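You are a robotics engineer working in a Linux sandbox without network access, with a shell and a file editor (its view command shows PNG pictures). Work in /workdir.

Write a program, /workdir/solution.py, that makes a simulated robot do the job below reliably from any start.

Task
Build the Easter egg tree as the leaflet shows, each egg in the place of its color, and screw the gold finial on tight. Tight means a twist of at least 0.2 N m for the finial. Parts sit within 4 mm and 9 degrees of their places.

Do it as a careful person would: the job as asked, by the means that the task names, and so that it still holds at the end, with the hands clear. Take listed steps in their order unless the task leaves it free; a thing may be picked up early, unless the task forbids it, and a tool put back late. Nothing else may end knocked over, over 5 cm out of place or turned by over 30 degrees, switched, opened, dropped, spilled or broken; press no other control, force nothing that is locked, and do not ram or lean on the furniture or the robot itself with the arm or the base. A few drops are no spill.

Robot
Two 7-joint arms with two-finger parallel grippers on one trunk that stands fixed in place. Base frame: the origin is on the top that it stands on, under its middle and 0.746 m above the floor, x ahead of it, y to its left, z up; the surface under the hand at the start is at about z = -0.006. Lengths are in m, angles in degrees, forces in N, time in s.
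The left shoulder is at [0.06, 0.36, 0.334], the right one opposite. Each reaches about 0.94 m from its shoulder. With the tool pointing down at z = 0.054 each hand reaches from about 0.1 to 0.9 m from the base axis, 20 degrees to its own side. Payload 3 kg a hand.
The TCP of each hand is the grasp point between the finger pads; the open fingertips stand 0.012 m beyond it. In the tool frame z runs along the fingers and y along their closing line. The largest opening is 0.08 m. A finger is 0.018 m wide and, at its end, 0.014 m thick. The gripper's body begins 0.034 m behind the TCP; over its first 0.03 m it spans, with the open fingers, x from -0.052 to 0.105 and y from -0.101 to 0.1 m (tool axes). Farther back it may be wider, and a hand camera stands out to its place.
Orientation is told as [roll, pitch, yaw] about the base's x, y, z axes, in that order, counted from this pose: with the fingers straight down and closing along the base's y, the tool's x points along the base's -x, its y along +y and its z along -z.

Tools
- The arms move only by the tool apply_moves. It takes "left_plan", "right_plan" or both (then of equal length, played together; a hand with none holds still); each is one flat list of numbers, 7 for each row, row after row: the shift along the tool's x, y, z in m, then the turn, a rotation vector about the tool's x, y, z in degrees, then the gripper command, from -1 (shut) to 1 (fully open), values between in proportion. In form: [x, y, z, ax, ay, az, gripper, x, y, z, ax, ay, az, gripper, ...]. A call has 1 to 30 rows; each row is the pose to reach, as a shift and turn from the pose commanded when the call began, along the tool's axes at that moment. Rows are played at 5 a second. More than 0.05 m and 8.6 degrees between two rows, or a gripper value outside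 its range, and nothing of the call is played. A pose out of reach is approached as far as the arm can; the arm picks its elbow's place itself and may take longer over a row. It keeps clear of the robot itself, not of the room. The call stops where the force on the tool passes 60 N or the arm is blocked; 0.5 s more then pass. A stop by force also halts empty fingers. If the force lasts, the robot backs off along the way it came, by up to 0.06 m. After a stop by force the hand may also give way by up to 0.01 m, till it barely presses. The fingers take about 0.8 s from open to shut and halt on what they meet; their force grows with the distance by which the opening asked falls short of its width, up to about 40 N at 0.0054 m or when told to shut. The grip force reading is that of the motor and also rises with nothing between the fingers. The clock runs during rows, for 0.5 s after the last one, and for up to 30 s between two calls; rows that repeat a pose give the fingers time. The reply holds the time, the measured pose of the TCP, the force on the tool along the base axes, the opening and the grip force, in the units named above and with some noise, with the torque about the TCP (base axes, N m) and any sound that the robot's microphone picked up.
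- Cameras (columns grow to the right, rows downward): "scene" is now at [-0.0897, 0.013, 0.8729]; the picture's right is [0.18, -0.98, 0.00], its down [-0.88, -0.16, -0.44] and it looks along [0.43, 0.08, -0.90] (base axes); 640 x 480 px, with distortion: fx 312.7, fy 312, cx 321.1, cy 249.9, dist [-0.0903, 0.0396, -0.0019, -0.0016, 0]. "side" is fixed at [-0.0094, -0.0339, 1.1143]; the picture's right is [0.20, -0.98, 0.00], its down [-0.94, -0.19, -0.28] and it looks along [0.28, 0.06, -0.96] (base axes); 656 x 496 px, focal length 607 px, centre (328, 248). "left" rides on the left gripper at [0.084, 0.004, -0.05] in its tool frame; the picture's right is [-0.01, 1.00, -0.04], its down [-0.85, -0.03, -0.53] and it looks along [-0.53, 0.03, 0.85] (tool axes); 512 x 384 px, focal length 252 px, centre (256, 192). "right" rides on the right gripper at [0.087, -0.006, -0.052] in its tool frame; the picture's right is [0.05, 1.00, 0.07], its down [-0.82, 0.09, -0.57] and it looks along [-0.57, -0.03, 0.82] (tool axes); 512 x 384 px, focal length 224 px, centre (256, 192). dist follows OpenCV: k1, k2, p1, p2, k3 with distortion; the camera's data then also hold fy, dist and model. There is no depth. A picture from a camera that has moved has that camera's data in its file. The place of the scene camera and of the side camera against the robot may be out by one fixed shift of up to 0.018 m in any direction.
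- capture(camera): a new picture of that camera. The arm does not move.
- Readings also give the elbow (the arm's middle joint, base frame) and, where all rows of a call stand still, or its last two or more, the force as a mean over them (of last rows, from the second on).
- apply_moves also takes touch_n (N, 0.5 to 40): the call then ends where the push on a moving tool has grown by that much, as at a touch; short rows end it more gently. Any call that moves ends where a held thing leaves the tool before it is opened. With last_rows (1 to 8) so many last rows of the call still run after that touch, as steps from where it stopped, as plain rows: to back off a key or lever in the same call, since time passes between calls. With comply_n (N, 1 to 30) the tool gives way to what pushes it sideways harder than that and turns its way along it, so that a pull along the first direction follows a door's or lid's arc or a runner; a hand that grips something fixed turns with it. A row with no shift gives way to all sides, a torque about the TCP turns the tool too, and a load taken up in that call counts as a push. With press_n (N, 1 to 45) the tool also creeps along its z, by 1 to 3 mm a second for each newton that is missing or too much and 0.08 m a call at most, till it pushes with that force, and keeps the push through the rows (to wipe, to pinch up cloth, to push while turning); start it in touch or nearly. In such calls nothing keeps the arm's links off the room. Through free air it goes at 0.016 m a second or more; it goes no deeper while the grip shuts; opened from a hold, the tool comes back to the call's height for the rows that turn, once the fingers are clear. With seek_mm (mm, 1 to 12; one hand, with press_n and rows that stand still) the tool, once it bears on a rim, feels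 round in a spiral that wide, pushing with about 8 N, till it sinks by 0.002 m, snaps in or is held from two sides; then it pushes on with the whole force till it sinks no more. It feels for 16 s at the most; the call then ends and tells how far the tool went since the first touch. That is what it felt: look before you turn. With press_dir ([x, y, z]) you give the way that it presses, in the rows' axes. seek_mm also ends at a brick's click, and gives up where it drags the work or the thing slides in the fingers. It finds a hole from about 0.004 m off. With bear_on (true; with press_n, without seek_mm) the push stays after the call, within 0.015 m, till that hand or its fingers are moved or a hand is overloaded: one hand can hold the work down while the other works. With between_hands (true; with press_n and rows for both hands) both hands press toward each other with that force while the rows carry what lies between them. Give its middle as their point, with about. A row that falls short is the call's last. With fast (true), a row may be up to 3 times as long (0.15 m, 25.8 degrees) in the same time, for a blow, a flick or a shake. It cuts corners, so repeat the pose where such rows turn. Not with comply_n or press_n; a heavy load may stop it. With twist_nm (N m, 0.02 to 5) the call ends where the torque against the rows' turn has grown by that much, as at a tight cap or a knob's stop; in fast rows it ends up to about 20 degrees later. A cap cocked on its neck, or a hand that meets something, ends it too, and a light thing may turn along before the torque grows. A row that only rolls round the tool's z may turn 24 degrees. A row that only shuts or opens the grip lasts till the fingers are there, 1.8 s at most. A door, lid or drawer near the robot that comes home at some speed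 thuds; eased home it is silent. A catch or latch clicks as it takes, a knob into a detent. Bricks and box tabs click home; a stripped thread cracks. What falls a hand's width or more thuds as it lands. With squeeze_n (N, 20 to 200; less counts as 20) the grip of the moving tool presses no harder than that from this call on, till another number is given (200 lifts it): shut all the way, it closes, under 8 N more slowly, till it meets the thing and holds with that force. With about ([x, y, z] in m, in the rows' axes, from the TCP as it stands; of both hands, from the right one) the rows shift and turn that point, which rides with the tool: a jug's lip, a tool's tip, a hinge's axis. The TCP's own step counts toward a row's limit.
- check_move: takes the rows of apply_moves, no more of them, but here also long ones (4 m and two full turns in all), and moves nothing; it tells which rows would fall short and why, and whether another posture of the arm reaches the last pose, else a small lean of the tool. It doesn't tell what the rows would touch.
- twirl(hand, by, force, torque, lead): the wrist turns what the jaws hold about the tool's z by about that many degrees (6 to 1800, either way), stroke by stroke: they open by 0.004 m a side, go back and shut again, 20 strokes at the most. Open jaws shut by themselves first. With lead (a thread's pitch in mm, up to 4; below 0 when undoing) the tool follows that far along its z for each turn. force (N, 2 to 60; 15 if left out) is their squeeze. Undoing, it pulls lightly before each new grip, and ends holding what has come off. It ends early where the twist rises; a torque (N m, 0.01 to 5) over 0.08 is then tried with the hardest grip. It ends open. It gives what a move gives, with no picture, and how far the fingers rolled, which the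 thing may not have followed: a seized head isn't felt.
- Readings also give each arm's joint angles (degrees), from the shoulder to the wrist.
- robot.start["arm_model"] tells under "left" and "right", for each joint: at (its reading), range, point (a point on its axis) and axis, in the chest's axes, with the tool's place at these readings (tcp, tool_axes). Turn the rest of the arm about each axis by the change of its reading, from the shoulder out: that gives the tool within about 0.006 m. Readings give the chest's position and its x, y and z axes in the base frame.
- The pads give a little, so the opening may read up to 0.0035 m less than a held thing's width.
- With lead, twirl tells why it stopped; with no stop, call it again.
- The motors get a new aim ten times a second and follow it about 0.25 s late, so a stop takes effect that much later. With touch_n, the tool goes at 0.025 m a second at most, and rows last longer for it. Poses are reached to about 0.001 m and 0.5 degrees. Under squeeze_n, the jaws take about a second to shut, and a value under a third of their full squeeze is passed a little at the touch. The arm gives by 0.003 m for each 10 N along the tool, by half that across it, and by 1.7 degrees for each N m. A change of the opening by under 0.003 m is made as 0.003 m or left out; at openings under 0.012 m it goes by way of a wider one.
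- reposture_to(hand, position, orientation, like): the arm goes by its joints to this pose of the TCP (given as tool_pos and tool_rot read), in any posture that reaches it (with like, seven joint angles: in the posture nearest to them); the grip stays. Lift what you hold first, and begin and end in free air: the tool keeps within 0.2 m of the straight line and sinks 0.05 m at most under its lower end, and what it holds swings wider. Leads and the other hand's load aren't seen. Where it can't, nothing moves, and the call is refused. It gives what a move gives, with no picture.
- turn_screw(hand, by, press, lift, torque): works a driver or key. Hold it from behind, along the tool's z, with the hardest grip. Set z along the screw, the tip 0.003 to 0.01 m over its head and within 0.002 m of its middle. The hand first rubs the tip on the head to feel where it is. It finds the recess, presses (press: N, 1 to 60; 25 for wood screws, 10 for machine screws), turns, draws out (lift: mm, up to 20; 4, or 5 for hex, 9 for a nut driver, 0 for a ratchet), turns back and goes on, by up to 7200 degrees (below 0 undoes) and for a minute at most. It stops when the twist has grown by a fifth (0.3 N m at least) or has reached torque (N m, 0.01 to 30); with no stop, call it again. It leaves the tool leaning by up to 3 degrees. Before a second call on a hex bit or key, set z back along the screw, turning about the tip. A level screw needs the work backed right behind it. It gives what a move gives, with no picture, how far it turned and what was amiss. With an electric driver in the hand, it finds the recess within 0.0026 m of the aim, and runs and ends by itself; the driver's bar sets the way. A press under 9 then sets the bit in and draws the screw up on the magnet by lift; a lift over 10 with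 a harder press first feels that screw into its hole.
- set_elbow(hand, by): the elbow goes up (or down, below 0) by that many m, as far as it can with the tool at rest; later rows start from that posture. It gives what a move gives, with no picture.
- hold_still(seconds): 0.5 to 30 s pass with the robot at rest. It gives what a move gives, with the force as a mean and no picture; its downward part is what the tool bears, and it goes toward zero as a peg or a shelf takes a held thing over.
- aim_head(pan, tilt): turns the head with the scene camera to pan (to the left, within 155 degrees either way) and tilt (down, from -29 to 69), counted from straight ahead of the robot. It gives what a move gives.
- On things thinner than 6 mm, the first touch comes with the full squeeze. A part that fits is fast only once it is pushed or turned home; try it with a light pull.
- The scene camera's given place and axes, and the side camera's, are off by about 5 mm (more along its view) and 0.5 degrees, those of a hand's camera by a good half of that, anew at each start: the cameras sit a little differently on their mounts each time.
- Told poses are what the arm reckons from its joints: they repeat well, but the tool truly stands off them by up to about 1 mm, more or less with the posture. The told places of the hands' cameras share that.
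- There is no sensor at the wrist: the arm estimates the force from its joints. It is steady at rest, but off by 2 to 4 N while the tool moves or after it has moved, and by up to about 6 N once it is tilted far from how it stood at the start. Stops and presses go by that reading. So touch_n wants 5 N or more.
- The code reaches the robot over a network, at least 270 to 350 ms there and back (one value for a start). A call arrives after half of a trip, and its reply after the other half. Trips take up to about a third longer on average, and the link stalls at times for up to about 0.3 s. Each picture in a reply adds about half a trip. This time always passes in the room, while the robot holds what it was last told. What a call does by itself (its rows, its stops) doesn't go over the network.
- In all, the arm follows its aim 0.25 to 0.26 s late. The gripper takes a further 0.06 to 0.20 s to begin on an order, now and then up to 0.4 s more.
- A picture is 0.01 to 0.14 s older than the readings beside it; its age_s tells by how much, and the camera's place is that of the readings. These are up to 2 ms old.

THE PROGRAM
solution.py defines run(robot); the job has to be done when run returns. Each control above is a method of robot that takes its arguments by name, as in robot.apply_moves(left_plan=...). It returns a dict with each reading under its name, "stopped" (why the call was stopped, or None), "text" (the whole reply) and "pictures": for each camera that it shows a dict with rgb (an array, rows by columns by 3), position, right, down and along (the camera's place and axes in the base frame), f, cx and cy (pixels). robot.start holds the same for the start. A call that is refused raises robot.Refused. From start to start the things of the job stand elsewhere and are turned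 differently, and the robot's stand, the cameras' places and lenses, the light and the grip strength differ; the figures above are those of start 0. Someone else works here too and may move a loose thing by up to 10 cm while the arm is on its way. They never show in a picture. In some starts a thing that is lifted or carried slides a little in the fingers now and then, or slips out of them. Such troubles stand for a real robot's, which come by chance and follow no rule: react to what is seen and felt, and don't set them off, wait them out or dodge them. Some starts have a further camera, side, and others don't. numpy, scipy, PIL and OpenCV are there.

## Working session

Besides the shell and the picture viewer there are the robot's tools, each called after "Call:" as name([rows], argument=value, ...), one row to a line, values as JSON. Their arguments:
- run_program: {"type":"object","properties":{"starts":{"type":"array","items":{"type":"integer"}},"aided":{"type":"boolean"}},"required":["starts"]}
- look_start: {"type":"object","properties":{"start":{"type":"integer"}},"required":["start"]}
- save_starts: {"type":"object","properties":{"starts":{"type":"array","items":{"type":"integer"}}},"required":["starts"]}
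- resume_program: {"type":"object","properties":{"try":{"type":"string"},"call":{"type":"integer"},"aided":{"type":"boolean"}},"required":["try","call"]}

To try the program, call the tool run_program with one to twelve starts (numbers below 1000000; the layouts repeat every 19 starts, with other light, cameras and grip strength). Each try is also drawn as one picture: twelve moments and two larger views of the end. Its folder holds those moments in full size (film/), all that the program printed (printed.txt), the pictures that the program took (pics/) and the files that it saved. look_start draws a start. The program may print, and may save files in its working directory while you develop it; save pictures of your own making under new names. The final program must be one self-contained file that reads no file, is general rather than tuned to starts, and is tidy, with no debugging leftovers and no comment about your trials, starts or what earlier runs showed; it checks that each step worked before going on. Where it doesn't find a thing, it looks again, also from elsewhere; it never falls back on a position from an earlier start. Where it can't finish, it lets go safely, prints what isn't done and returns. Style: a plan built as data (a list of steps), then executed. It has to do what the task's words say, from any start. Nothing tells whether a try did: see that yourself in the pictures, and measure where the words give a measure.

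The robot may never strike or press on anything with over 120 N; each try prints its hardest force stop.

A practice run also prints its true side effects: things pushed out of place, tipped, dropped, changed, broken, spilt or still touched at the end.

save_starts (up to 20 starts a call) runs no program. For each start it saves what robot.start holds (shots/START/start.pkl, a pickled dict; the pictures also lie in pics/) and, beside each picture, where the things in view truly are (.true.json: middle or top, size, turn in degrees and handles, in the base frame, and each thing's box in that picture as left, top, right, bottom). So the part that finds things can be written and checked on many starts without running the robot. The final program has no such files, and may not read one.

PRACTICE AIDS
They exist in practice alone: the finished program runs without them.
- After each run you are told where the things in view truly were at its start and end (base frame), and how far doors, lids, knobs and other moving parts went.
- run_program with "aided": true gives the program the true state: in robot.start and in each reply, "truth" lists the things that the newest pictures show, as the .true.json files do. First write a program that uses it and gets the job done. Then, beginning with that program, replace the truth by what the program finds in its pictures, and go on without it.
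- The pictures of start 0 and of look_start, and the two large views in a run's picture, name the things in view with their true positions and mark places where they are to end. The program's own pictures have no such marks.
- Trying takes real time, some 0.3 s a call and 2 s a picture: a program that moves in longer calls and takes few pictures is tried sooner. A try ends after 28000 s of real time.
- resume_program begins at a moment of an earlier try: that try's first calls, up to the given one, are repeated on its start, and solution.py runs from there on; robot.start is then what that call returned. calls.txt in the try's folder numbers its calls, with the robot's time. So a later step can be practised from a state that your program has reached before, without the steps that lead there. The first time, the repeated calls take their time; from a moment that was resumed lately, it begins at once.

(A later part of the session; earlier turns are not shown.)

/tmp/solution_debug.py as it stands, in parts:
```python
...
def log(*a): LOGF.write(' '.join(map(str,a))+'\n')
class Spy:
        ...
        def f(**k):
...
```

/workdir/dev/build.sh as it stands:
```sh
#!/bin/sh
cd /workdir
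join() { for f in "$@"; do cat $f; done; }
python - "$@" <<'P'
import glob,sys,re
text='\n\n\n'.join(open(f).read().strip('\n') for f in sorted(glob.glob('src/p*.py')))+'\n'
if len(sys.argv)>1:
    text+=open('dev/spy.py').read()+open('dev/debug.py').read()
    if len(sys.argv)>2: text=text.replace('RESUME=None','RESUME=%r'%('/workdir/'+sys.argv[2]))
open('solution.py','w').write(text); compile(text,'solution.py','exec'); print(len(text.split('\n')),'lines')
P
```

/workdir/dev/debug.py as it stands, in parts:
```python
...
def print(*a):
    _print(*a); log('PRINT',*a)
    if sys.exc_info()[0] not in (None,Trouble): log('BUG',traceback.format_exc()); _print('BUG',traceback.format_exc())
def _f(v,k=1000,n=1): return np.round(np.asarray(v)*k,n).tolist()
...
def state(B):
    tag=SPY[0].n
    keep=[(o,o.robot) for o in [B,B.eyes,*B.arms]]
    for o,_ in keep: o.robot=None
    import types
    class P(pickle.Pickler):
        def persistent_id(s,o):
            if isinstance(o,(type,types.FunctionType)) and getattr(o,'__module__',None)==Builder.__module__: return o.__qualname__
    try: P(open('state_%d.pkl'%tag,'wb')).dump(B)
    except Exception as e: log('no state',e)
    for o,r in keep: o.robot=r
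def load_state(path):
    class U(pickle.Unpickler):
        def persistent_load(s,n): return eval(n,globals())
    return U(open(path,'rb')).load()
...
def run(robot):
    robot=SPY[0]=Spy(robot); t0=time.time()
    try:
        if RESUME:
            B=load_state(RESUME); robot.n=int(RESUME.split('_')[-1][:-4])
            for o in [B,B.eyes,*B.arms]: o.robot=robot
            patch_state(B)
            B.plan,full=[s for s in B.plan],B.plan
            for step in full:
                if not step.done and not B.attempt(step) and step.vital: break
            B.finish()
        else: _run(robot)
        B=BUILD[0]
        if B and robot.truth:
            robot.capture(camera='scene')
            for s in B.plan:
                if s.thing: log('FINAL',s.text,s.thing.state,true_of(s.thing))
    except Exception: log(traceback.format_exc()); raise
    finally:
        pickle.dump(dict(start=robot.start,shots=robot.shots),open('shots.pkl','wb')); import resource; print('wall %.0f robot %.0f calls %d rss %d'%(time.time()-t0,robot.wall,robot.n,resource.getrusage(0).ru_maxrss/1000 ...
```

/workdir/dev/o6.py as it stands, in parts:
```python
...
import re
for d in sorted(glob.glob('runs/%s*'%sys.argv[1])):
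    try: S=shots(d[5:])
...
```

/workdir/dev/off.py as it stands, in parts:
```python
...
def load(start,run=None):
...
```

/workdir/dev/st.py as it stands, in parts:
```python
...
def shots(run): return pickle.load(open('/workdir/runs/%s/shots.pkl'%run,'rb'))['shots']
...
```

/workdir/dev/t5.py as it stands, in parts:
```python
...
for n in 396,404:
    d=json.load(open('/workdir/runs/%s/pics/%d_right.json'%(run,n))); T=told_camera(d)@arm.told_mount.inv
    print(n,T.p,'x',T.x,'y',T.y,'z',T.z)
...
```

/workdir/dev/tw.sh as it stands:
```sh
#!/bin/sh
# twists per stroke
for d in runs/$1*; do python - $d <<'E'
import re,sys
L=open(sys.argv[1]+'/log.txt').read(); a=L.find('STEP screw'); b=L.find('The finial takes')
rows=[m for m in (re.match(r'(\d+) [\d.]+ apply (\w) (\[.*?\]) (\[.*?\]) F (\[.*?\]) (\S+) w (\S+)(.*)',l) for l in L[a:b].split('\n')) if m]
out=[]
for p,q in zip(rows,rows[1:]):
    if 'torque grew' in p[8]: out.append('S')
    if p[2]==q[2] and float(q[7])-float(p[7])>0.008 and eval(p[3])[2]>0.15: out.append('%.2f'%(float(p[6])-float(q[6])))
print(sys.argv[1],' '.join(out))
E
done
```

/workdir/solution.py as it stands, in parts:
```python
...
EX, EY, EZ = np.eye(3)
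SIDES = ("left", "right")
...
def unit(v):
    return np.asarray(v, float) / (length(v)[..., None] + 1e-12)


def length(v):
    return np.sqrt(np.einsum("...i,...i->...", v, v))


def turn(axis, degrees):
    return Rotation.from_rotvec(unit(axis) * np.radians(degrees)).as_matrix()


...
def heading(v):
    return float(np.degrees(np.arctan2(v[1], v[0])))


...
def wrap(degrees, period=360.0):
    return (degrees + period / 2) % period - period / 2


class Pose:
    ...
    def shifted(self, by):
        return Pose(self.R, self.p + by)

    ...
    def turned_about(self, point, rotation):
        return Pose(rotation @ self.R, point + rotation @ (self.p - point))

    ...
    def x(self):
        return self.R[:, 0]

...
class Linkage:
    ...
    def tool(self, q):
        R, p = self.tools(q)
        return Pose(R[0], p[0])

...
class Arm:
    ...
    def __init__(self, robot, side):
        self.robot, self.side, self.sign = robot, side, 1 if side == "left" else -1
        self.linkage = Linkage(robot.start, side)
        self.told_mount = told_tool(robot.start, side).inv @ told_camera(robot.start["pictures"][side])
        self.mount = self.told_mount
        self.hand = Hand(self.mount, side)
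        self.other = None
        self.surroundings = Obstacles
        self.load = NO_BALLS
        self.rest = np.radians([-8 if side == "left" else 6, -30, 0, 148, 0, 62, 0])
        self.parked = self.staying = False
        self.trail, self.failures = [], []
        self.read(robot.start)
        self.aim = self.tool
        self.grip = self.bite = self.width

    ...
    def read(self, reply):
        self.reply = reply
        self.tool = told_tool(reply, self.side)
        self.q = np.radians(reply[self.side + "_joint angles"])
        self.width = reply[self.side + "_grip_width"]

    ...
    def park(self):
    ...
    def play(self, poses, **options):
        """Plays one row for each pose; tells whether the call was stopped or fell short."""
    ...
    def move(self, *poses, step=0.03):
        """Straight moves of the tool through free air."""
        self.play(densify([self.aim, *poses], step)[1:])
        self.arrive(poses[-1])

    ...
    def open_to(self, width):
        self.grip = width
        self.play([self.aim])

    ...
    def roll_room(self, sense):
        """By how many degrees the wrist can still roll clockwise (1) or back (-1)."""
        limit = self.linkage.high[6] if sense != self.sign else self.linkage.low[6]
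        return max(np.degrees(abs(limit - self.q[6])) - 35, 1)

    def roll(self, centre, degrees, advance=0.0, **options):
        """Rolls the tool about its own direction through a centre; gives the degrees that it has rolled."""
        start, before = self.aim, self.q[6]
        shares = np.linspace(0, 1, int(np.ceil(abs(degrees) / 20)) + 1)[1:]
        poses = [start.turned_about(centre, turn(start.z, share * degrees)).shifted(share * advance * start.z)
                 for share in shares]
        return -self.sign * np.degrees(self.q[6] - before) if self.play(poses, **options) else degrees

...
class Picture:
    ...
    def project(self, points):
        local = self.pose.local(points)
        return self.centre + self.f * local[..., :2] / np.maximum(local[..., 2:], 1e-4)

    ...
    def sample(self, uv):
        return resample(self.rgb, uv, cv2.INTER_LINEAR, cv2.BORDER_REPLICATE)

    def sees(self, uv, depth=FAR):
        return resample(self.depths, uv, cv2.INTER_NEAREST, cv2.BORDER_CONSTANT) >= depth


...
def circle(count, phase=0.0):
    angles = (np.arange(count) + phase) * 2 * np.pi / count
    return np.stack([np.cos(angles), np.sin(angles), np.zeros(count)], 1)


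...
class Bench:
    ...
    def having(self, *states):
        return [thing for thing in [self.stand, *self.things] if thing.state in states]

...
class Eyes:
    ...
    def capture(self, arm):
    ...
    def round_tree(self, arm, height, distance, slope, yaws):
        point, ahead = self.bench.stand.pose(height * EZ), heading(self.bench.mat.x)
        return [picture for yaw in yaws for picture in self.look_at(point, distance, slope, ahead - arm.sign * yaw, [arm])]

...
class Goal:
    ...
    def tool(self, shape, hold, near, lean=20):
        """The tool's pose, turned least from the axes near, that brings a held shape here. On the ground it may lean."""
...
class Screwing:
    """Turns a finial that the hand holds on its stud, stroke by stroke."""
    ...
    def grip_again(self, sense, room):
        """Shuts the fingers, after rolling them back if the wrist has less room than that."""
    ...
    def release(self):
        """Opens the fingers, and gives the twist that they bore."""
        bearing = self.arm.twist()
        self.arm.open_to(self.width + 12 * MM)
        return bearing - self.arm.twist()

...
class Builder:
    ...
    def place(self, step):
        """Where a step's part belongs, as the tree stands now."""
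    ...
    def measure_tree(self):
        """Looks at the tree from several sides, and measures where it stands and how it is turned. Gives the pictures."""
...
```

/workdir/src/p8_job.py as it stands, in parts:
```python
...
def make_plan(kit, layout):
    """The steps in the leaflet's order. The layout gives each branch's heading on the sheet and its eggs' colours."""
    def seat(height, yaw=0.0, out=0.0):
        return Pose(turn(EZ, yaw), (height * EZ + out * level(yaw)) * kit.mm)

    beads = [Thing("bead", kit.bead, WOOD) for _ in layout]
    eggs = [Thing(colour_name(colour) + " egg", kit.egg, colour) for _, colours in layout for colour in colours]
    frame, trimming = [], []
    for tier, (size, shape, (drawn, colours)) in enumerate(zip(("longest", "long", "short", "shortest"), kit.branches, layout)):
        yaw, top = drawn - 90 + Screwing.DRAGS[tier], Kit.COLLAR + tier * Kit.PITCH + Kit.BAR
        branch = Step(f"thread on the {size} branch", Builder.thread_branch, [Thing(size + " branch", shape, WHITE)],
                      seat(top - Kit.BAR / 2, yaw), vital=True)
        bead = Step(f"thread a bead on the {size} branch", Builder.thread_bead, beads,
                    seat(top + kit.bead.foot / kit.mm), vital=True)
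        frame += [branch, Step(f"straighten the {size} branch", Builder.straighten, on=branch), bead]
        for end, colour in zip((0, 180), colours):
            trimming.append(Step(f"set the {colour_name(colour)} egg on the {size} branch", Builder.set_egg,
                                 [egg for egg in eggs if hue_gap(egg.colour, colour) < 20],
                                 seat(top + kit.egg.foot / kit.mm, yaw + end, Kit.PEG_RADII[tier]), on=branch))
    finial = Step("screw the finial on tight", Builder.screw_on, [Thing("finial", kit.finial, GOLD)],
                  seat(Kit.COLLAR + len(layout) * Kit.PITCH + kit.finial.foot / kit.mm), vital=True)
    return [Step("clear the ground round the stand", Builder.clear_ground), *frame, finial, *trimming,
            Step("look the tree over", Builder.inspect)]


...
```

```bash
cd /workdir && cat > dev/exp10.py <<'E'
def polar(bench,at):
    mm=bench.kit.mm; r=np.arange(24,69,0.7); c=circle(720)
    return at+(r[:,None,None]*c+np.interp(r,(16.8,70.9),(34,23.4))[:,None,None]*EZ)*mm
def grain(bench,P,at):
    pts=polar(bench,at); tot=np.zeros(pts.shape[:2]); W=tot.copy()
    for p in P:
        uv=p.project(pts); rgb=p.sample(uv); d=length(pts-p.pose.p); steep=(p.pose.p[2]-pts[...,2])/d
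        ok=p.sees(uv)&(rgb[...,2]<0.55*rgb[...,0])&(rgb[...,1]<0.72*rgb[...,0])&(steep>0.45)&(d<0.4)&(rgb[...,0]>25)
        ok=cv2.erode(cv2.medianBlur(ok.astype(np.uint8),5),np.ones((7,11),np.uint8)).astype(np.float32)
        if ok.sum()<500: continue
        g=np.log(rgb[...,0]+rgb[...,1]+5); blur=lambda x,s:cv2.GaussianBlur(x,(0,0),s*1.6,sigmaY=s)
        h=np.clip(g-blur(g*ok,3)/(blur(ok,3)+1e-6),-0.06,0.06); w=ok*(steep*0.25/d)**2
        tot+=h*w; W+=w
    return tot/(W+0.5)
def turned(a,b):
    c=np.array([(np.roll(a,k,1)*b).sum() for k in range(-180,181)])/np.sqrt((a*a).sum()*(b*b).sum()); k=np.argmax(c[1:-1])+1
    return (k-180+0.5*(c[k+1]-c[k-1])/(2*c[k]-c[k+1]-c[k-1]))/2,c[k]
def run(robot):
    robot=SPY[0]=Spy(robot); d='/workdir/runs/%s/'%SRC; B=load_state(d+'state_%d.pkl'%STATE); bench=B.bench; P=[]
    class Rb: pass
    for s in pickle.load(open(d+'shots.pkl','rb'))['shots'][1:46]:
        rb=B.eyes.robot=Rb(); rb.capture=lambda camera:{'pictures':{camera:s['data']}}; a=B.arms[SIDES.index(s['cam'])]; a.width=s['width']; P.append(B.eyes.capture(a))
    ref=grain(bench,P,bench.stand.pose.p); del P
    for o in [B,B.eyes,*B.arms]: o.robot=robot
    r=robot.hold_still(seconds=0.5)
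    for a in B.arms: a.read(r); a.aim=a.tool; a.grip=0; a.parked=False
    H,T=sorted(B.arms,key=lambda a:a.tool.p[2]); br=[t for t in bench.having('built') if t.kind=='branch']
    before=[wrap(heading(t.pose.x)-heading(bench.mat.x),90) for t in br]; p0=bench.stand.pose.p
    st=[s for s in B.plan if s.action is Builder.screw_on][0]; f=st.parts[0]; f.pose,f.state=B.place(st),'built'
    S=Screwing(T,T.tool.p); S.turned=0
    experiment(S,T,H)
    T.open_to(0.042); T.move(T.aim.shifted(0.06*EZ)); H.open_to(0.032); H.move(H.aim.shifted(0.002*EZ+0.055*unit(-H.aim.z*(1,1,0.02))))
    T.staying=True; H.park(); T.staying=False
    P=B.measure_tree()+B.eyes.round_tree(T,0.03,0.26,55,(45,-45,100))
    a,c=turned(ref,grain(bench,P,bench.stand.pose.p)); a3=turned(ref,grain(bench,P[:3],bench.stand.pose.p))
    after=[wrap(heading(t.pose.x)-heading(bench.mat.x),90) for t in br]
    print('turned',round(S.turned),'stand %.1f (%.2f)'%(a,c),np.round(a3,2),'branches moved',np.round(np.subtract(after,before),1),'rel',np.round(np.subtract(after,before)-a,1),_f(bench.stand.pose.p-p0))
def spin(S,T,degrees,rate,twist):
    start,before=T.aim,T.q[6]; shares=np.linspace(0,1,int(np.ceil(degrees/rate))+1)[1:]
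    stop=T.play([start.turned_about(S.centre,turn(start.z,k*degrees)).shifted(k*degrees*S.LEAD*start.z) for k in shares],twist_nm=twist)
    got=-T.sign*np.degrees(T.q[6]-before) if stop else degrees; S.turned+=got; return got
def none(S,T,H): pass
def medium(S,T,H,rate=8,twist=0.75):
    for k in range(3):
        got=spin(S,T,T.roll_room(1),rate,twist); tw=S.release(); print('stroke',round(got),'twist %.2f'%tw)
        if tw>0.7: break
        S.grip_again(1,120)
E
cat > dev/x.sh <<'E'
#!/bin/sh
# usage: x.sh SRC STATE 'experiment expression'
dev/build.sh debug >/dev/null; cat dev/exp10.py >> solution.py; printf "SRC='%s'; STATE=%s\nexperiment=%s\n" "$1" "$2" "$3" >> solution.py
E
chmod +x dev/x.sh; dev/x.sh 054_start18 361 none; grep "STEP screw" runs/054_start16/log.txt; grep -n "torque grew" runs/054_start16/log.txt | cut -c1-100; dev/tw.sh 054_start16; sed -n 517,518p runs/054_start18/calls.txt
```

```text
==== STEP screw the finial on tight call 367
runs/054_start16 -0.04 -0.03 0.00 -0.01 0.00 -0.07 -0.01 0.21 0.24 0.31 0.41 0.51 0.51 0.64 0.75
517 966.4 s apply_moves
518 969.0 s apply_moves
```

Call:
resume_program(try="054_start18", call=517, aided=true)

```text
start 18: the program ran to its end; ended at 1015 s after 26 calls; force stops 0; side effects: none; picture: runs/055_start18/film.png
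truly, at the start (base frame, m): longest branch middle [0.338, 0.284, 0.023], turned 84.0 degrees; spacer bead middle [0.147, 0.208, 0.008], turned -166.0 degrees; pink peg egg middle [0.187, -0.144, 0.023], turned 29.0 degrees; blue peg egg middle [0.276, -0.364, 0.015], turned 37.0 degrees; long branch middle [0.46, 0.277, 0.023], turned 78.0 degrees; spacer bead middle [0.441, -0.045, 0.015], turned -135.0 degrees; yellow peg egg middle [0.421, -0.246, 0.023], turned -121.0 degrees; green peg egg middle [0.271, -0.082, 0.023], turned -117.0 degrees; short branch middle [0.254, 0.289, 0.019], turned 57.0 degrees; spacer bead middle [0.142, 0.08, 0.008], turned 145.0 degrees; blue peg egg middle [0.273, -0.221, 0.023], turned 115.0 degrees; pink peg egg middle [0.365, -0.161, 0.023], turned 107.0 degrees; shortest branch middle [0.381, 0.285, 0.023], turned -99.0 degrees; spacer bead middle [0.125, 0.019, 0.008], turned -80.0 degrees; green peg egg middle [0.268, -0.286, 0.023], turned -95.0 degrees; yellow peg egg middle [0.45, -0.385, 0.009], turned -157.0 degrees
truly, at the end (base frame, m): longest branch middle [0.348, 0.05, 0.057], turned 84.0 degrees; spacer bead middle [0.347, 0.051, 0.142], turned 23.0 degrees; pink peg egg middle [0.187, -0.144, 0.023], turned 29.0 degrees; blue peg egg middle [0.276, -0.364, 0.015], turned 37.0 degrees; long branch middle [0.348, 0.05, 0.093], turned -11.0 degrees; spacer bead middle [0.347, 0.05, 0.07], turned -167.0 degrees; yellow peg egg middle [0.421, -0.246, 0.023], turned -121.0 degrees; green peg egg middle [0.271, -0.082, 0.023], turned -117.0 degrees; short branch middle [0.348, 0.05, 0.128], turned 80.0 degrees; spacer bead middle [0.347, 0.051, 0.178], turned -45.0 degrees; blue peg egg middle [0.273, -0.221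, 0.023], turned 115.0 degrees; pink peg egg middle [0.365, -0.161, 0.023], turned 107.0 degrees; shortest branch middle [0.347, 0.051, 0.164], turned 172.0 degrees; spacer bead middle [0.347, 0.05, 0.106], turned 140.0 degrees; green peg egg middle [0.268, -0.286, 0.023], turned -95.0 degrees; yellow peg egg middle [0.45, -0.385, 0.009], turned -157.0 degrees
turned 0 stand -1.8 (0.26) [-1.52  0.24] branches moved [ 0.2 -5.9 -5.4 -5.5] rel [ 2.  -4.  -3.6 -3.6] [0.4, -0.6, 1.1]
```

```bash
cd /workdir && cat > dev/o7.py <<'E'
"""when did the built branches move, other than in threading/straightening"""
from dev.st import *
for d in sorted(glob.glob('runs/%s*'%sys.argv[1])):
    try: S=shots(d[5:])
    except Exception as e: continue
    last={}; out=[]
    for s in S:
        ev=[]
        for u in s['truth'] or []:
            if 'branch' in u['name'] and u['centre'][2]>0.045:
                n=u['name']; own=s['tag'] in('thread on the '+n,'straighten the '+n)
                if n in last and not own:
                    dy=wrap(u['yaw']-last[n][0]['yaw']); dp=length(np.subtract(u['centre'],last[n][0]['centre']))*1000
                    if abs(dy)>1.5 or dp>1.5: ev.append('%s %+.0f/%.0fmm'%(n[:-7],dy,dp)); since=last[n][1]
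                last[n]=u,s['n']
        if ev: out.append('[%s %d-%d: %s]'%(s['tag'][:12],since,s['n'],', '.join(ev)))
    print(d[5:],*out,flush=True)
E
python -m dev.o7 05[04]; python -m dev.o7 040
```

```text
050_start100 [screw the fi 401-519: shortest -2/0mm]
050_start76 [screw the fi 387-506: longest -1/2mm, short -1/2mm, shortest -3/1mm]
050_start82 [screw the fi 377-503: longest -1/2mm, long -4/2mm, short -4/2mm, shortest -6/2mm]
050_start84 [screw the fi 342-349: short +0/2mm, shortest -1/2mm]
050_start96 [screw the fi 318-324: shortest -3/1mm] [screw the fi 330-441: longest -1/2mm, short -2/1mm, shortest -2/1mm] [set the pink 489-495: longest +0/2mm, long +0/2mm, short +0/2mm, shortest +0/3mm] [set the pink 495-498: longest +0/2mm, long +0/2mm, short +0/2mm, shortest +0/3mm]
050_start97 [screw the fi 369-373: shortest -2/0mm] [screw the fi 377-520: longest -2/2mm, long -3/2mm, short -5/2mm, shortest -6/2mm]
054_start16 [screw the fi 404-522: longest -1/3mm, long -1/3mm, short -3/2mm, shortest -3/3mm]
054_start18 [screw the fi 420-427: long -7/1mm, short -6/1mm, shortest -6/0mm] [screw the fi 457-569: longest -1/2mm, long -1/2mm, short -2/1mm, shortest -3/2mm]
040_start62 [screw the fi 430-524: shortest -2/1mm] [set the gree 602-608: shortest +0/2mm]
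040_start64 [screw the fi 388-470: long -2/0mm, short -4/1mm, shortest -5/2mm] [set the blue 498-503: long +0/2mm, short +0/2mm, shortest +0/3mm] [set the blue 503-506: longest +0/2mm, long +0/2mm, short +0/2mm, shortest +0/3mm] [set the gree 548-552: short +0/2mm] [set the gree 552-555: short +0/2mm]
040_start65 [screw the fi 415-502: shortest -2/1mm]
040_start80 [screw the fi 373-379: longest +0/2mm, long +1/2mm, short +1/3mm]
040_start81 [thread a bea 241-244: long +0/2mm] [screw the fi 406-412: long +0/2mm] [screw the fi 416-499: longest -1/2mm, long -2/2mm, short -2/2mm, shortest -3/1mm] [set the blue 520-524: long +0/2mm]
040_start83 [thread on th 268-271: short +0/2mm] [screw the fi 407-413: shortest +6/1mm] [screw the fi 418-499: long -2/0mm, short -2/2mm, shortest -2/2mm] [set the pink 548-553: short +0/2mm, shortest +0/2mm]
```

```bash
cd /workdir && md5sum solution.py dev/solution_v052.py && ls && ls dev src && cat dev/build.sh && cat dev/x.sh
```

```text
22ad42883ee821c5e4cd666dc1eec664  solution.py
f4effc6e6500b8b56539d91b6c35d738  dev/solution_v052.py
dev
log.txt
pics
runs
shots
solution.py
src
start0
view
dev:
a4.py
a6.py
a7.py
a8.py
a9.py
b1.py
b2.py
b3.py
b4.py
b5.py
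base0.py
build.sh
cal0.pkl
cal0.py
chk.py
collect.py
debug.py
dims.py
dur.py
e_tmp.py
ed.py
exp1.py
exp10.py
exp2.py
exp3.py
exp4.py
exp5.py
exp6.py
exp7.py
exp8.py
exp9.py
explib.py
f2.py
fake.py
g2.py
grain.py
ih.py
lg.sh
mc.py
mc2.py
meas.py
mont.py
mv.py
o.py
o2.py
o3.py
o4.py
o5.py
o6.py
o7.py
off.py
pr.py
pr2.py
q1.py
q2.py
reach.py
solution_v052.py
spy.py
st.py
sum.sh
t1.py
t2.py
t3.py
t4.py
t5.py
t6.py
t7.py
tw.sh
util.py
v.py
x.sh

src:
p0_head.py
p1_arm.py
p2_picture.py
p3_shapes.py
p4_fit.py
p5_bench.py
p6_eyes.py
p7_hands.py
p8_job.py
#!/bin/sh
cd /workdir
join() { for f in "$@"; do cat $f; done; }
python - "$@" <<'P'
import glob,sys,re
text='\n\n\n'.join(open(f).read().strip('\n') for f in sorted(glob.glob('src/p*.py')))+'\n'
if len(sys.argv)>1:
    text+=open('dev/spy.py').read()+open('dev/debug.py').read()
    if len(sys.argv)>2: text=text.replace('RESUME=None','RESUME=%r'%('/workdir/'+sys.argv[2]))
open('solution.py','w').write(text); compile(text,'solution.py','exec'); print(len(text.split('\n')),'lines')
P
#!/bin/sh
# usage: x.sh SRC STATE 'experiment expression'
dev/build.sh debug >/dev/null; cat dev/exp10.py >> solution.py; printf "SRC='%s'; STATE=%s\nexperiment=%s\n" "$1" "$2" "$3" >> solution.py
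```

```bash
cd /workdir && cp dev/solution_v052.py solution.py && wc -l src/*
```

```text
   135 src/p0_head.py
   578 src/p1_arm.py
   169 src/p2_picture.py
   160 src/p3_shapes.py
   132 src/p4_fit.py
   285 src/p5_bench.py
   180 src/p6_eyes.py
   507 src/p7_hands.py
   309 src/p8_job.py
  2455 total
```

```bash
cd /workdir && cat src/p8_job.py
```

```text
# ---------------------------------------------------------------- building the tree

@dataclass(eq=False)
class Step:
    """One entry of the plan: the action, the parts that would do, and their seat on the stand or on an earlier step's part."""
    text: str
    action: object
    parts: list = field(default_factory=list)
    seat: Pose = None
    on: "Step" = None
    vital: bool = False  # whether the later steps depend on it
    thing: Thing = None
    done: bool = False


class Builder:
    TRIES = 12
    SQUARE = 2.2  # degrees within which a branch counts as straight

    def __init__(self, robot):
        self.robot = robot
        self.arms = [Arm(robot, side) for side in SIDES]
        self.arms[0].other, self.arms[1].other = self.arms[::-1]
        self.eyes = Eyes(robot, self.arms)
        self.bench = self.finder = self.planner = self.handler = None
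        self.plan = []

    def prepare(self):
        """Surveys the bench, reads the leaflet and draws up the plan."""
        pictures = self.eyes.survey()
        self.bench, self.finder = self.eyes.bench, self.eyes.finder
        self.plan = make_plan(self.bench.kit, self.eyes.read_leaflet(pictures))
        self.bench.things = list(dict.fromkeys(thing for step in self.plan for thing in step.parts))
        self.finder.find_lost(pictures)
        self.eyes.search()
        self.planner = Planner(self.bench, self.arms)
        self.handler = Handler(self.eyes, self.planner)

    def carry_out(self):
        for k, step in enumerate(self.plan):
            if all(earlier.done for earlier in self.plan[:k] if earlier.vital):
                self.attempt(step)

    def attempt(self, step):
        """Carries out a step. After a trouble it looks anew at how things stand, and tries again."""
        for tried in range(self.TRIES):
            try:
                self.handler.get_clear()
                pictures = self.measure_tree() if tried else []
                missing = step.thing and step.thing.state == "lost" and step.action is not Builder.screw_on
                if not (missing and self.sits(step, pictures)):
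                    self.eyes.search()
                    step.action(self, step)
                step.done = True
            except Exception as trouble:
                print(f"To {step.text}: {trouble}.")
                self.handler.blame()
            if step.done:
                break
        return step.done

    def finish(self):
        """Lets go, brings the hands clear and tells what is not done."""
        chores = [self.handler.get_clear, self.handler.give_up] if self.handler else []
        for chore in chores + [arm.park for arm in self.arms]:
            try:
                chore()
            except Exception as trouble:
                print(f"To come clear: {trouble}.")
        undone = [step.text for step in self.plan if not step.done] if self.plan else ["build the tree"]
        print("Not done: " + "; ".join(undone) if undone else "The tree is built and its finial is tight.")

    # -- where things belong, and whether they are there

    def place(self, step):
        """Where a step's part belongs, as the tree stands now."""
        place = self.bench.stand.pose @ step.seat
        if step.on and step.on.thing.kind == "branch":
            branch = step.on.thing
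            pegs = branch.pose([branch.shape.peg, branch.shape.peg * (-1, 1, 1)])
            place.p = min(pegs, key=lambda peg: length(peg - place.p)) + step.parts[0].shape.foot * EZ
        return place

    def askew(self, step):
        """By how many degrees a step's branch is turned from its place."""
        return wrap(heading(step.thing.pose.x) - heading(self.place(step).x), 180)

    def sight_post(self, pictures):
        """Corrects the tree's place by the stand, or by the top bead once the post is hidden."""
        stand = self.bench.stand
        beads = sorted((thing for thing in self.bench.having("built") if thing.kind == "bead"), key=lambda bead: -bead.pose.p[2])
        for mark in [beads[0], stand] if len(beads) == len(Kit.PEG_RADII) else [stand, *beads]:
            found = self.finder.fit(mark, pictures, leeway((2, 2, 0.6), 0))
            if found.support > Finder.SURE:
                return self.bench.move_tree(found.pose.p - mark.pose.p)
        raise Trouble("the tree is not where it was")

    def sight_branch(self, branch, pictures, degrees=1.5):
        found = self.finder.fit(branch, pictures, leeway((1.2, 1.2, 0.8), (0.4, 0.4, degrees)))
        if found.support > Finder.SURE:
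            branch.pose = found.pose
        return found.support > Finder.SURE

    def measure_tree(self):
        """Looks at the tree from several sides, and measures where it stands and how it is turned. Gives the pictures."""
        stand, arm = self.bench.stand, min(self.arms, key=lambda arm: arm.parked)
        pictures = self.eyes.round_tree(arm, 0.11, 0.27, 50, (90, 40, -20))
        for ring in range(7):
            found = max((self.finder.fit(stand, pictures, leeway((6, 6, 0.5), 0), stand.pose.shifted(shift))
                         for shift in circle(6 * ring + 1) * ring * 0.018), key=Fit.evidence)
            if found.support > Finder.SURE + 0.1:
                self.bench.move_tree(found.pose.p - stand.pose.p)
                break
        branches = [thing for thing in self.bench.having("built") if thing.kind == "branch"]
        if branches:
            lowest = branches[0]
            found = max((self.finder.fit(lowest, pictures, leeway(1, (0.3, 0.3, 3)), lowest.pose @ Pose(turn(EZ, yaw)))
                         for yaw in range(-48, 49, 8)), key=Fit.evidence)
            yaw = wrap(heading(found.pose.x) - heading(lowest.pose.x))
            if found.support > Finder.SURE:
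                self.bench.move_tree(yaw=yaw)
        for branch in branches:
            self.sight_branch(branch, pictures, 4)
        return pictures

    def sits(self, step, pictures):
        """Whether the pictures show a step's part in its place; None if they do not show enough of that place."""
        thing, place = step.thing, self.place(step)
        degrees, yaws = ((1.5, 1.5, 3), range(-30, 31, 5)) if thing.kind == "branch" else ((2, 2, 0), [0])
        found = max((self.finder.fit(thing, pictures, leeway((1.5, 1.5, 2), degrees), place @ Pose(turn(EZ, yaw)))
                     for yaw in yaws), key=Fit.evidence)
        if found.count < 25:
            return None
        if found.support < Finder.SURE or length(found.pose.p - place.p) > 3.5 * MM or angle_between(found.pose.z, place.z) > 8:
            return False
        yaw = wrap(heading(found.pose.x) - heading(place.x))
        thing.pose, thing.state = place @ Pose(turn(EZ, yaw)), "built"
        return True

    def confirm(self, step, pictures=()):
        """Whether a step's part is in its place, by these pictures or else by more. If not, the part is lost."""
        if not (self.sits(step, pictures) or self.sits(step, self.measure_tree())):
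            step.thing.state = "lost"
        return step.thing.state == "built"

    # -- the actions

    def clear_ground(self, _):
        """Moves away what the growing tree would cover or put out of reach."""
        stand = self.bench.stand.pose
        tree = np.vstack([placed(stand @ step.seat, step.parts[0].shape.balls) for step in self.plan if step.seat])
        shade = Obstacles(balls=[tree * (1, 1, 0, 1)])
        for thing in self.bench.things:
            if thing.kind != "branch" and thing.state == "loose":
                now, later = ((Planner(self.bench, self.arms, balls).to_take(thing) or (99,))[0] for balls in (NO_BALLS, tree))
                if later > max(3, now + 1) or shade.gap(thing.pose.p[None] * (1, 1, 0))[0] < 0.04:
                    self.handler.set_aside(thing)

    def mount(self, step, goal, sight, slack):
        self.handler.fetch(step.parts, goal)
        step.thing = self.handler.thing
        return self.handler.lower(goal, sight, slack, tries=7)

    def leave(self, step, way):
        self.handler.let_go(way, "lost")
        step.thing.pose, step.thing.state = self.place(step), "built"
        if not self.confirm(step, [self.eyes.capture(way.arm)]):
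            raise Trouble(f"the {step.thing.name} is not seen in its place")

    def over_post(self, step, height):
        """A Goal on the post at this height, and a sight for it."""
        def sight(pictures):
            self.sight_post(pictures)
            return self.bench.stand.pose @ seat

        seat = Pose(step.seat.R, height * EZ)
        rise = self.bench.kit.stand.top + step.parts[0].shape.foot + 5 * MM - height
        return Goal(self.bench.stand.pose @ seat, rise, on_tree=True), sight

    def thread_branch(self, step):
        self.leave(step, self.mount(step, *self.over_post(step, step.seat.p[2]), slack=4 * MM))

    def straighten(self, step):
        """Turns a branch back that has swung on the post as it was let go."""
        branch = step.on.thing
        if abs(self.askew(step.on)) > self.SQUARE:
            with self.branch_held([branch], self.arms, -self.askew(step.on)) as arm:
                arm.feel(arm.aim.turned_about(branch.pose.p, turn(EZ, -self.askew(step.on))), touch=8)
            if not self.confirm(step.on, [self.eyes.capture(arm)]):
                step.on.done = False
                self.attempt(step.on)
            if abs(self.askew(step.on)) > self.SQUARE:
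                raise Trouble(f"the {branch.name} is still askew")

    def thread_bead(self, step):
        """The bead is led down the post as far as the hand's palm allows, and slides the rest."""
        height = max(step.seat.p[2], self.bench.kit.stand.top - 28 * MM)
        self.leave(step, self.mount(step, *self.over_post(step, height), slack=5 * MM))

    def set_egg(self, step):
        def sight(pictures):
            if not self.sight_branch(step.on.thing, pictures):
                self.sight_post(pictures)
            return self.place(step)

        goal = Goal(self.place(step), Kit.PEG * self.bench.kit.mm + 4 * MM, on_tree=True)
        self.leave(step, self.mount(step, goal, sight, slack=3 * MM))

    def screw_on(self, step):
        """A finial that does not come tight as it should is taken off again, to be started anew."""
        goal, sight = self.over_post(step, step.seat.p[2] + 6 * self.bench.kit.mm)
        way = self.mount(step, goal, sight, slack=3 * MM)
        screwing, staying_on = Screwing(way.arm, step.thing.pose.p), False
        try:
            with self.tree_held(way.arm.other):
                staying_on = True
                step.done = screwing.tighten()
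                if not step.done:
                    screwing.undo()
                    staying_on = False
                    raise Trouble("the finial does not run down its thread")
        finally:
            if staying_on:
                step.thing.pose = self.place(step)
                self.handler.let_go(way, "built" if step.done else "lost")
        self.measure_tree()

    @contextmanager
    def tree_held(self, arm):
        """Holds the tree by the end of a low branch, so that it does not turn with the finial."""
        turner, load = arm.other, arm.other.load
        turner.staying, turner.load = True, np.vstack([ball_ring(0.085, z, 0.032, 18) for z in (-0.062, -0.12)])
        try:
            with self.branch_held([thing for thing in self.bench.having("built") if thing.kind == "branch"][:2], [arm]):
                yield
        finally:
            turner.staying, turner.load = False, load

    @contextmanager
    def branch_held(self, branches, arms, yaw=0.0):
        """Grips whichever of these branches on the tree is easiest to get at, with room to turn it by yaw. Gives the arm."""
        ways = [(*found, branch) for branch in branches if (found := self.planner.to_take(branch, arms=arms, yaw=yaw))]
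        if not ways:
            raise Trouble("no free hand can reach the branch to hold it")
        _, way, branch = min(ways, key=lambda entry: entry[0])
        arm, before, self.handler.way = way.arm, branch.pose, way
        arm.open_to(way.opening)
        arm.travel(way.posture)
        self.sight_branch(branch, [self.eyes.capture(arm)], 2)
        start, near, grip = (branch.pose @ before.inv @ pose for pose in way.path)
        try:
            if arm.feel(near, touch=8) or arm.feel(grip, touch=8):
                raise Trouble(f"the hand met something on its way to the {branch.name}")
            arm.trim(grip)
            arm.shut(30)
            if abs(arm.width - way.width) > 5 * MM:
                raise Trouble(f"the fingers did not close on the {branch.name}")
            yield arm
            start, near = (arm.aim @ grip.inv @ pose for pose in (start, near))
        finally:
            arm.open_to(way.opening)
            arm.move(near, start, step=0.014)

    def inspect(self, _):
        """A last look at every part; an egg that is not in its place is set again."""
        pictures = self.measure_tree()
        for step in self.plan:
            if step.action is Builder.straighten:
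                step.done = abs(self.askew(step.on)) < 9
            elif step.done and step.thing and self.sits(step, pictures) is False and not self.confirm(step):
                step.done = False
                if step.action is Builder.set_egg:
                    self.attempt(step)


def make_plan(kit, layout):
    """The steps in the leaflet's order. The layout gives each branch's heading on the sheet and its eggs' colours."""
    def seat(height, yaw=0.0, out=0.0):
        return Pose(turn(EZ, yaw), (height * EZ + out * level(yaw)) * kit.mm)

    beads = [Thing("bead", kit.bead, WOOD) for _ in layout]
    eggs = [Thing(colour_name(colour) + " egg", kit.egg, colour) for _, colours in layout for colour in colours]
    frame, trimming = [], []
    for tier, (size, shape, (drawn, colours)) in enumerate(zip(("longest", "long", "short", "shortest"), kit.branches, layout)):
        yaw, top = drawn - 90 + Screwing.DRAGS[tier], Kit.COLLAR + tier * Kit.PITCH + Kit.BAR
        branch = Step(f"thread on the {size} branch", Builder.thread_branch, [Thing(size + " branch", shape, WHITE)],
                      seat(top - Kit.BAR / 2, yaw), vital=True)
        bead = Step(f"thread a bead on the {size} branch", Builder.thread_bead, beads,
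                    seat(top + kit.bead.foot / kit.mm), vital=True)
        frame += [branch, Step(f"straighten the {size} branch", Builder.straighten, on=branch), bead]
        for end, colour in zip((0, 180), colours):
            trimming.append(Step(f"set the {colour_name(colour)} egg on the {size} branch", Builder.set_egg,
                                 [egg for egg in eggs if hue_gap(egg.colour, colour) < 20],
                                 seat(top + kit.egg.foot / kit.mm, yaw + end, Kit.PEG_RADII[tier]), on=branch))
    finial = Step("screw the finial on tight", Builder.screw_on, [Thing("finial", kit.finial, GOLD)],
                  seat(Kit.COLLAR + len(layout) * Kit.PITCH + kit.finial.foot / kit.mm), vital=True)
    return [Step("clear the ground round the stand", Builder.clear_ground), *frame, finial, *trimming,
            Step("look the tree over", Builder.inspect)]


def run(robot):
    builder = Builder(robot)
    try:
        builder.prepare()
        builder.carry_out()
    except Exception as trouble:
        print(f"Cannot go on: {trouble}.")
    builder.finish()
```

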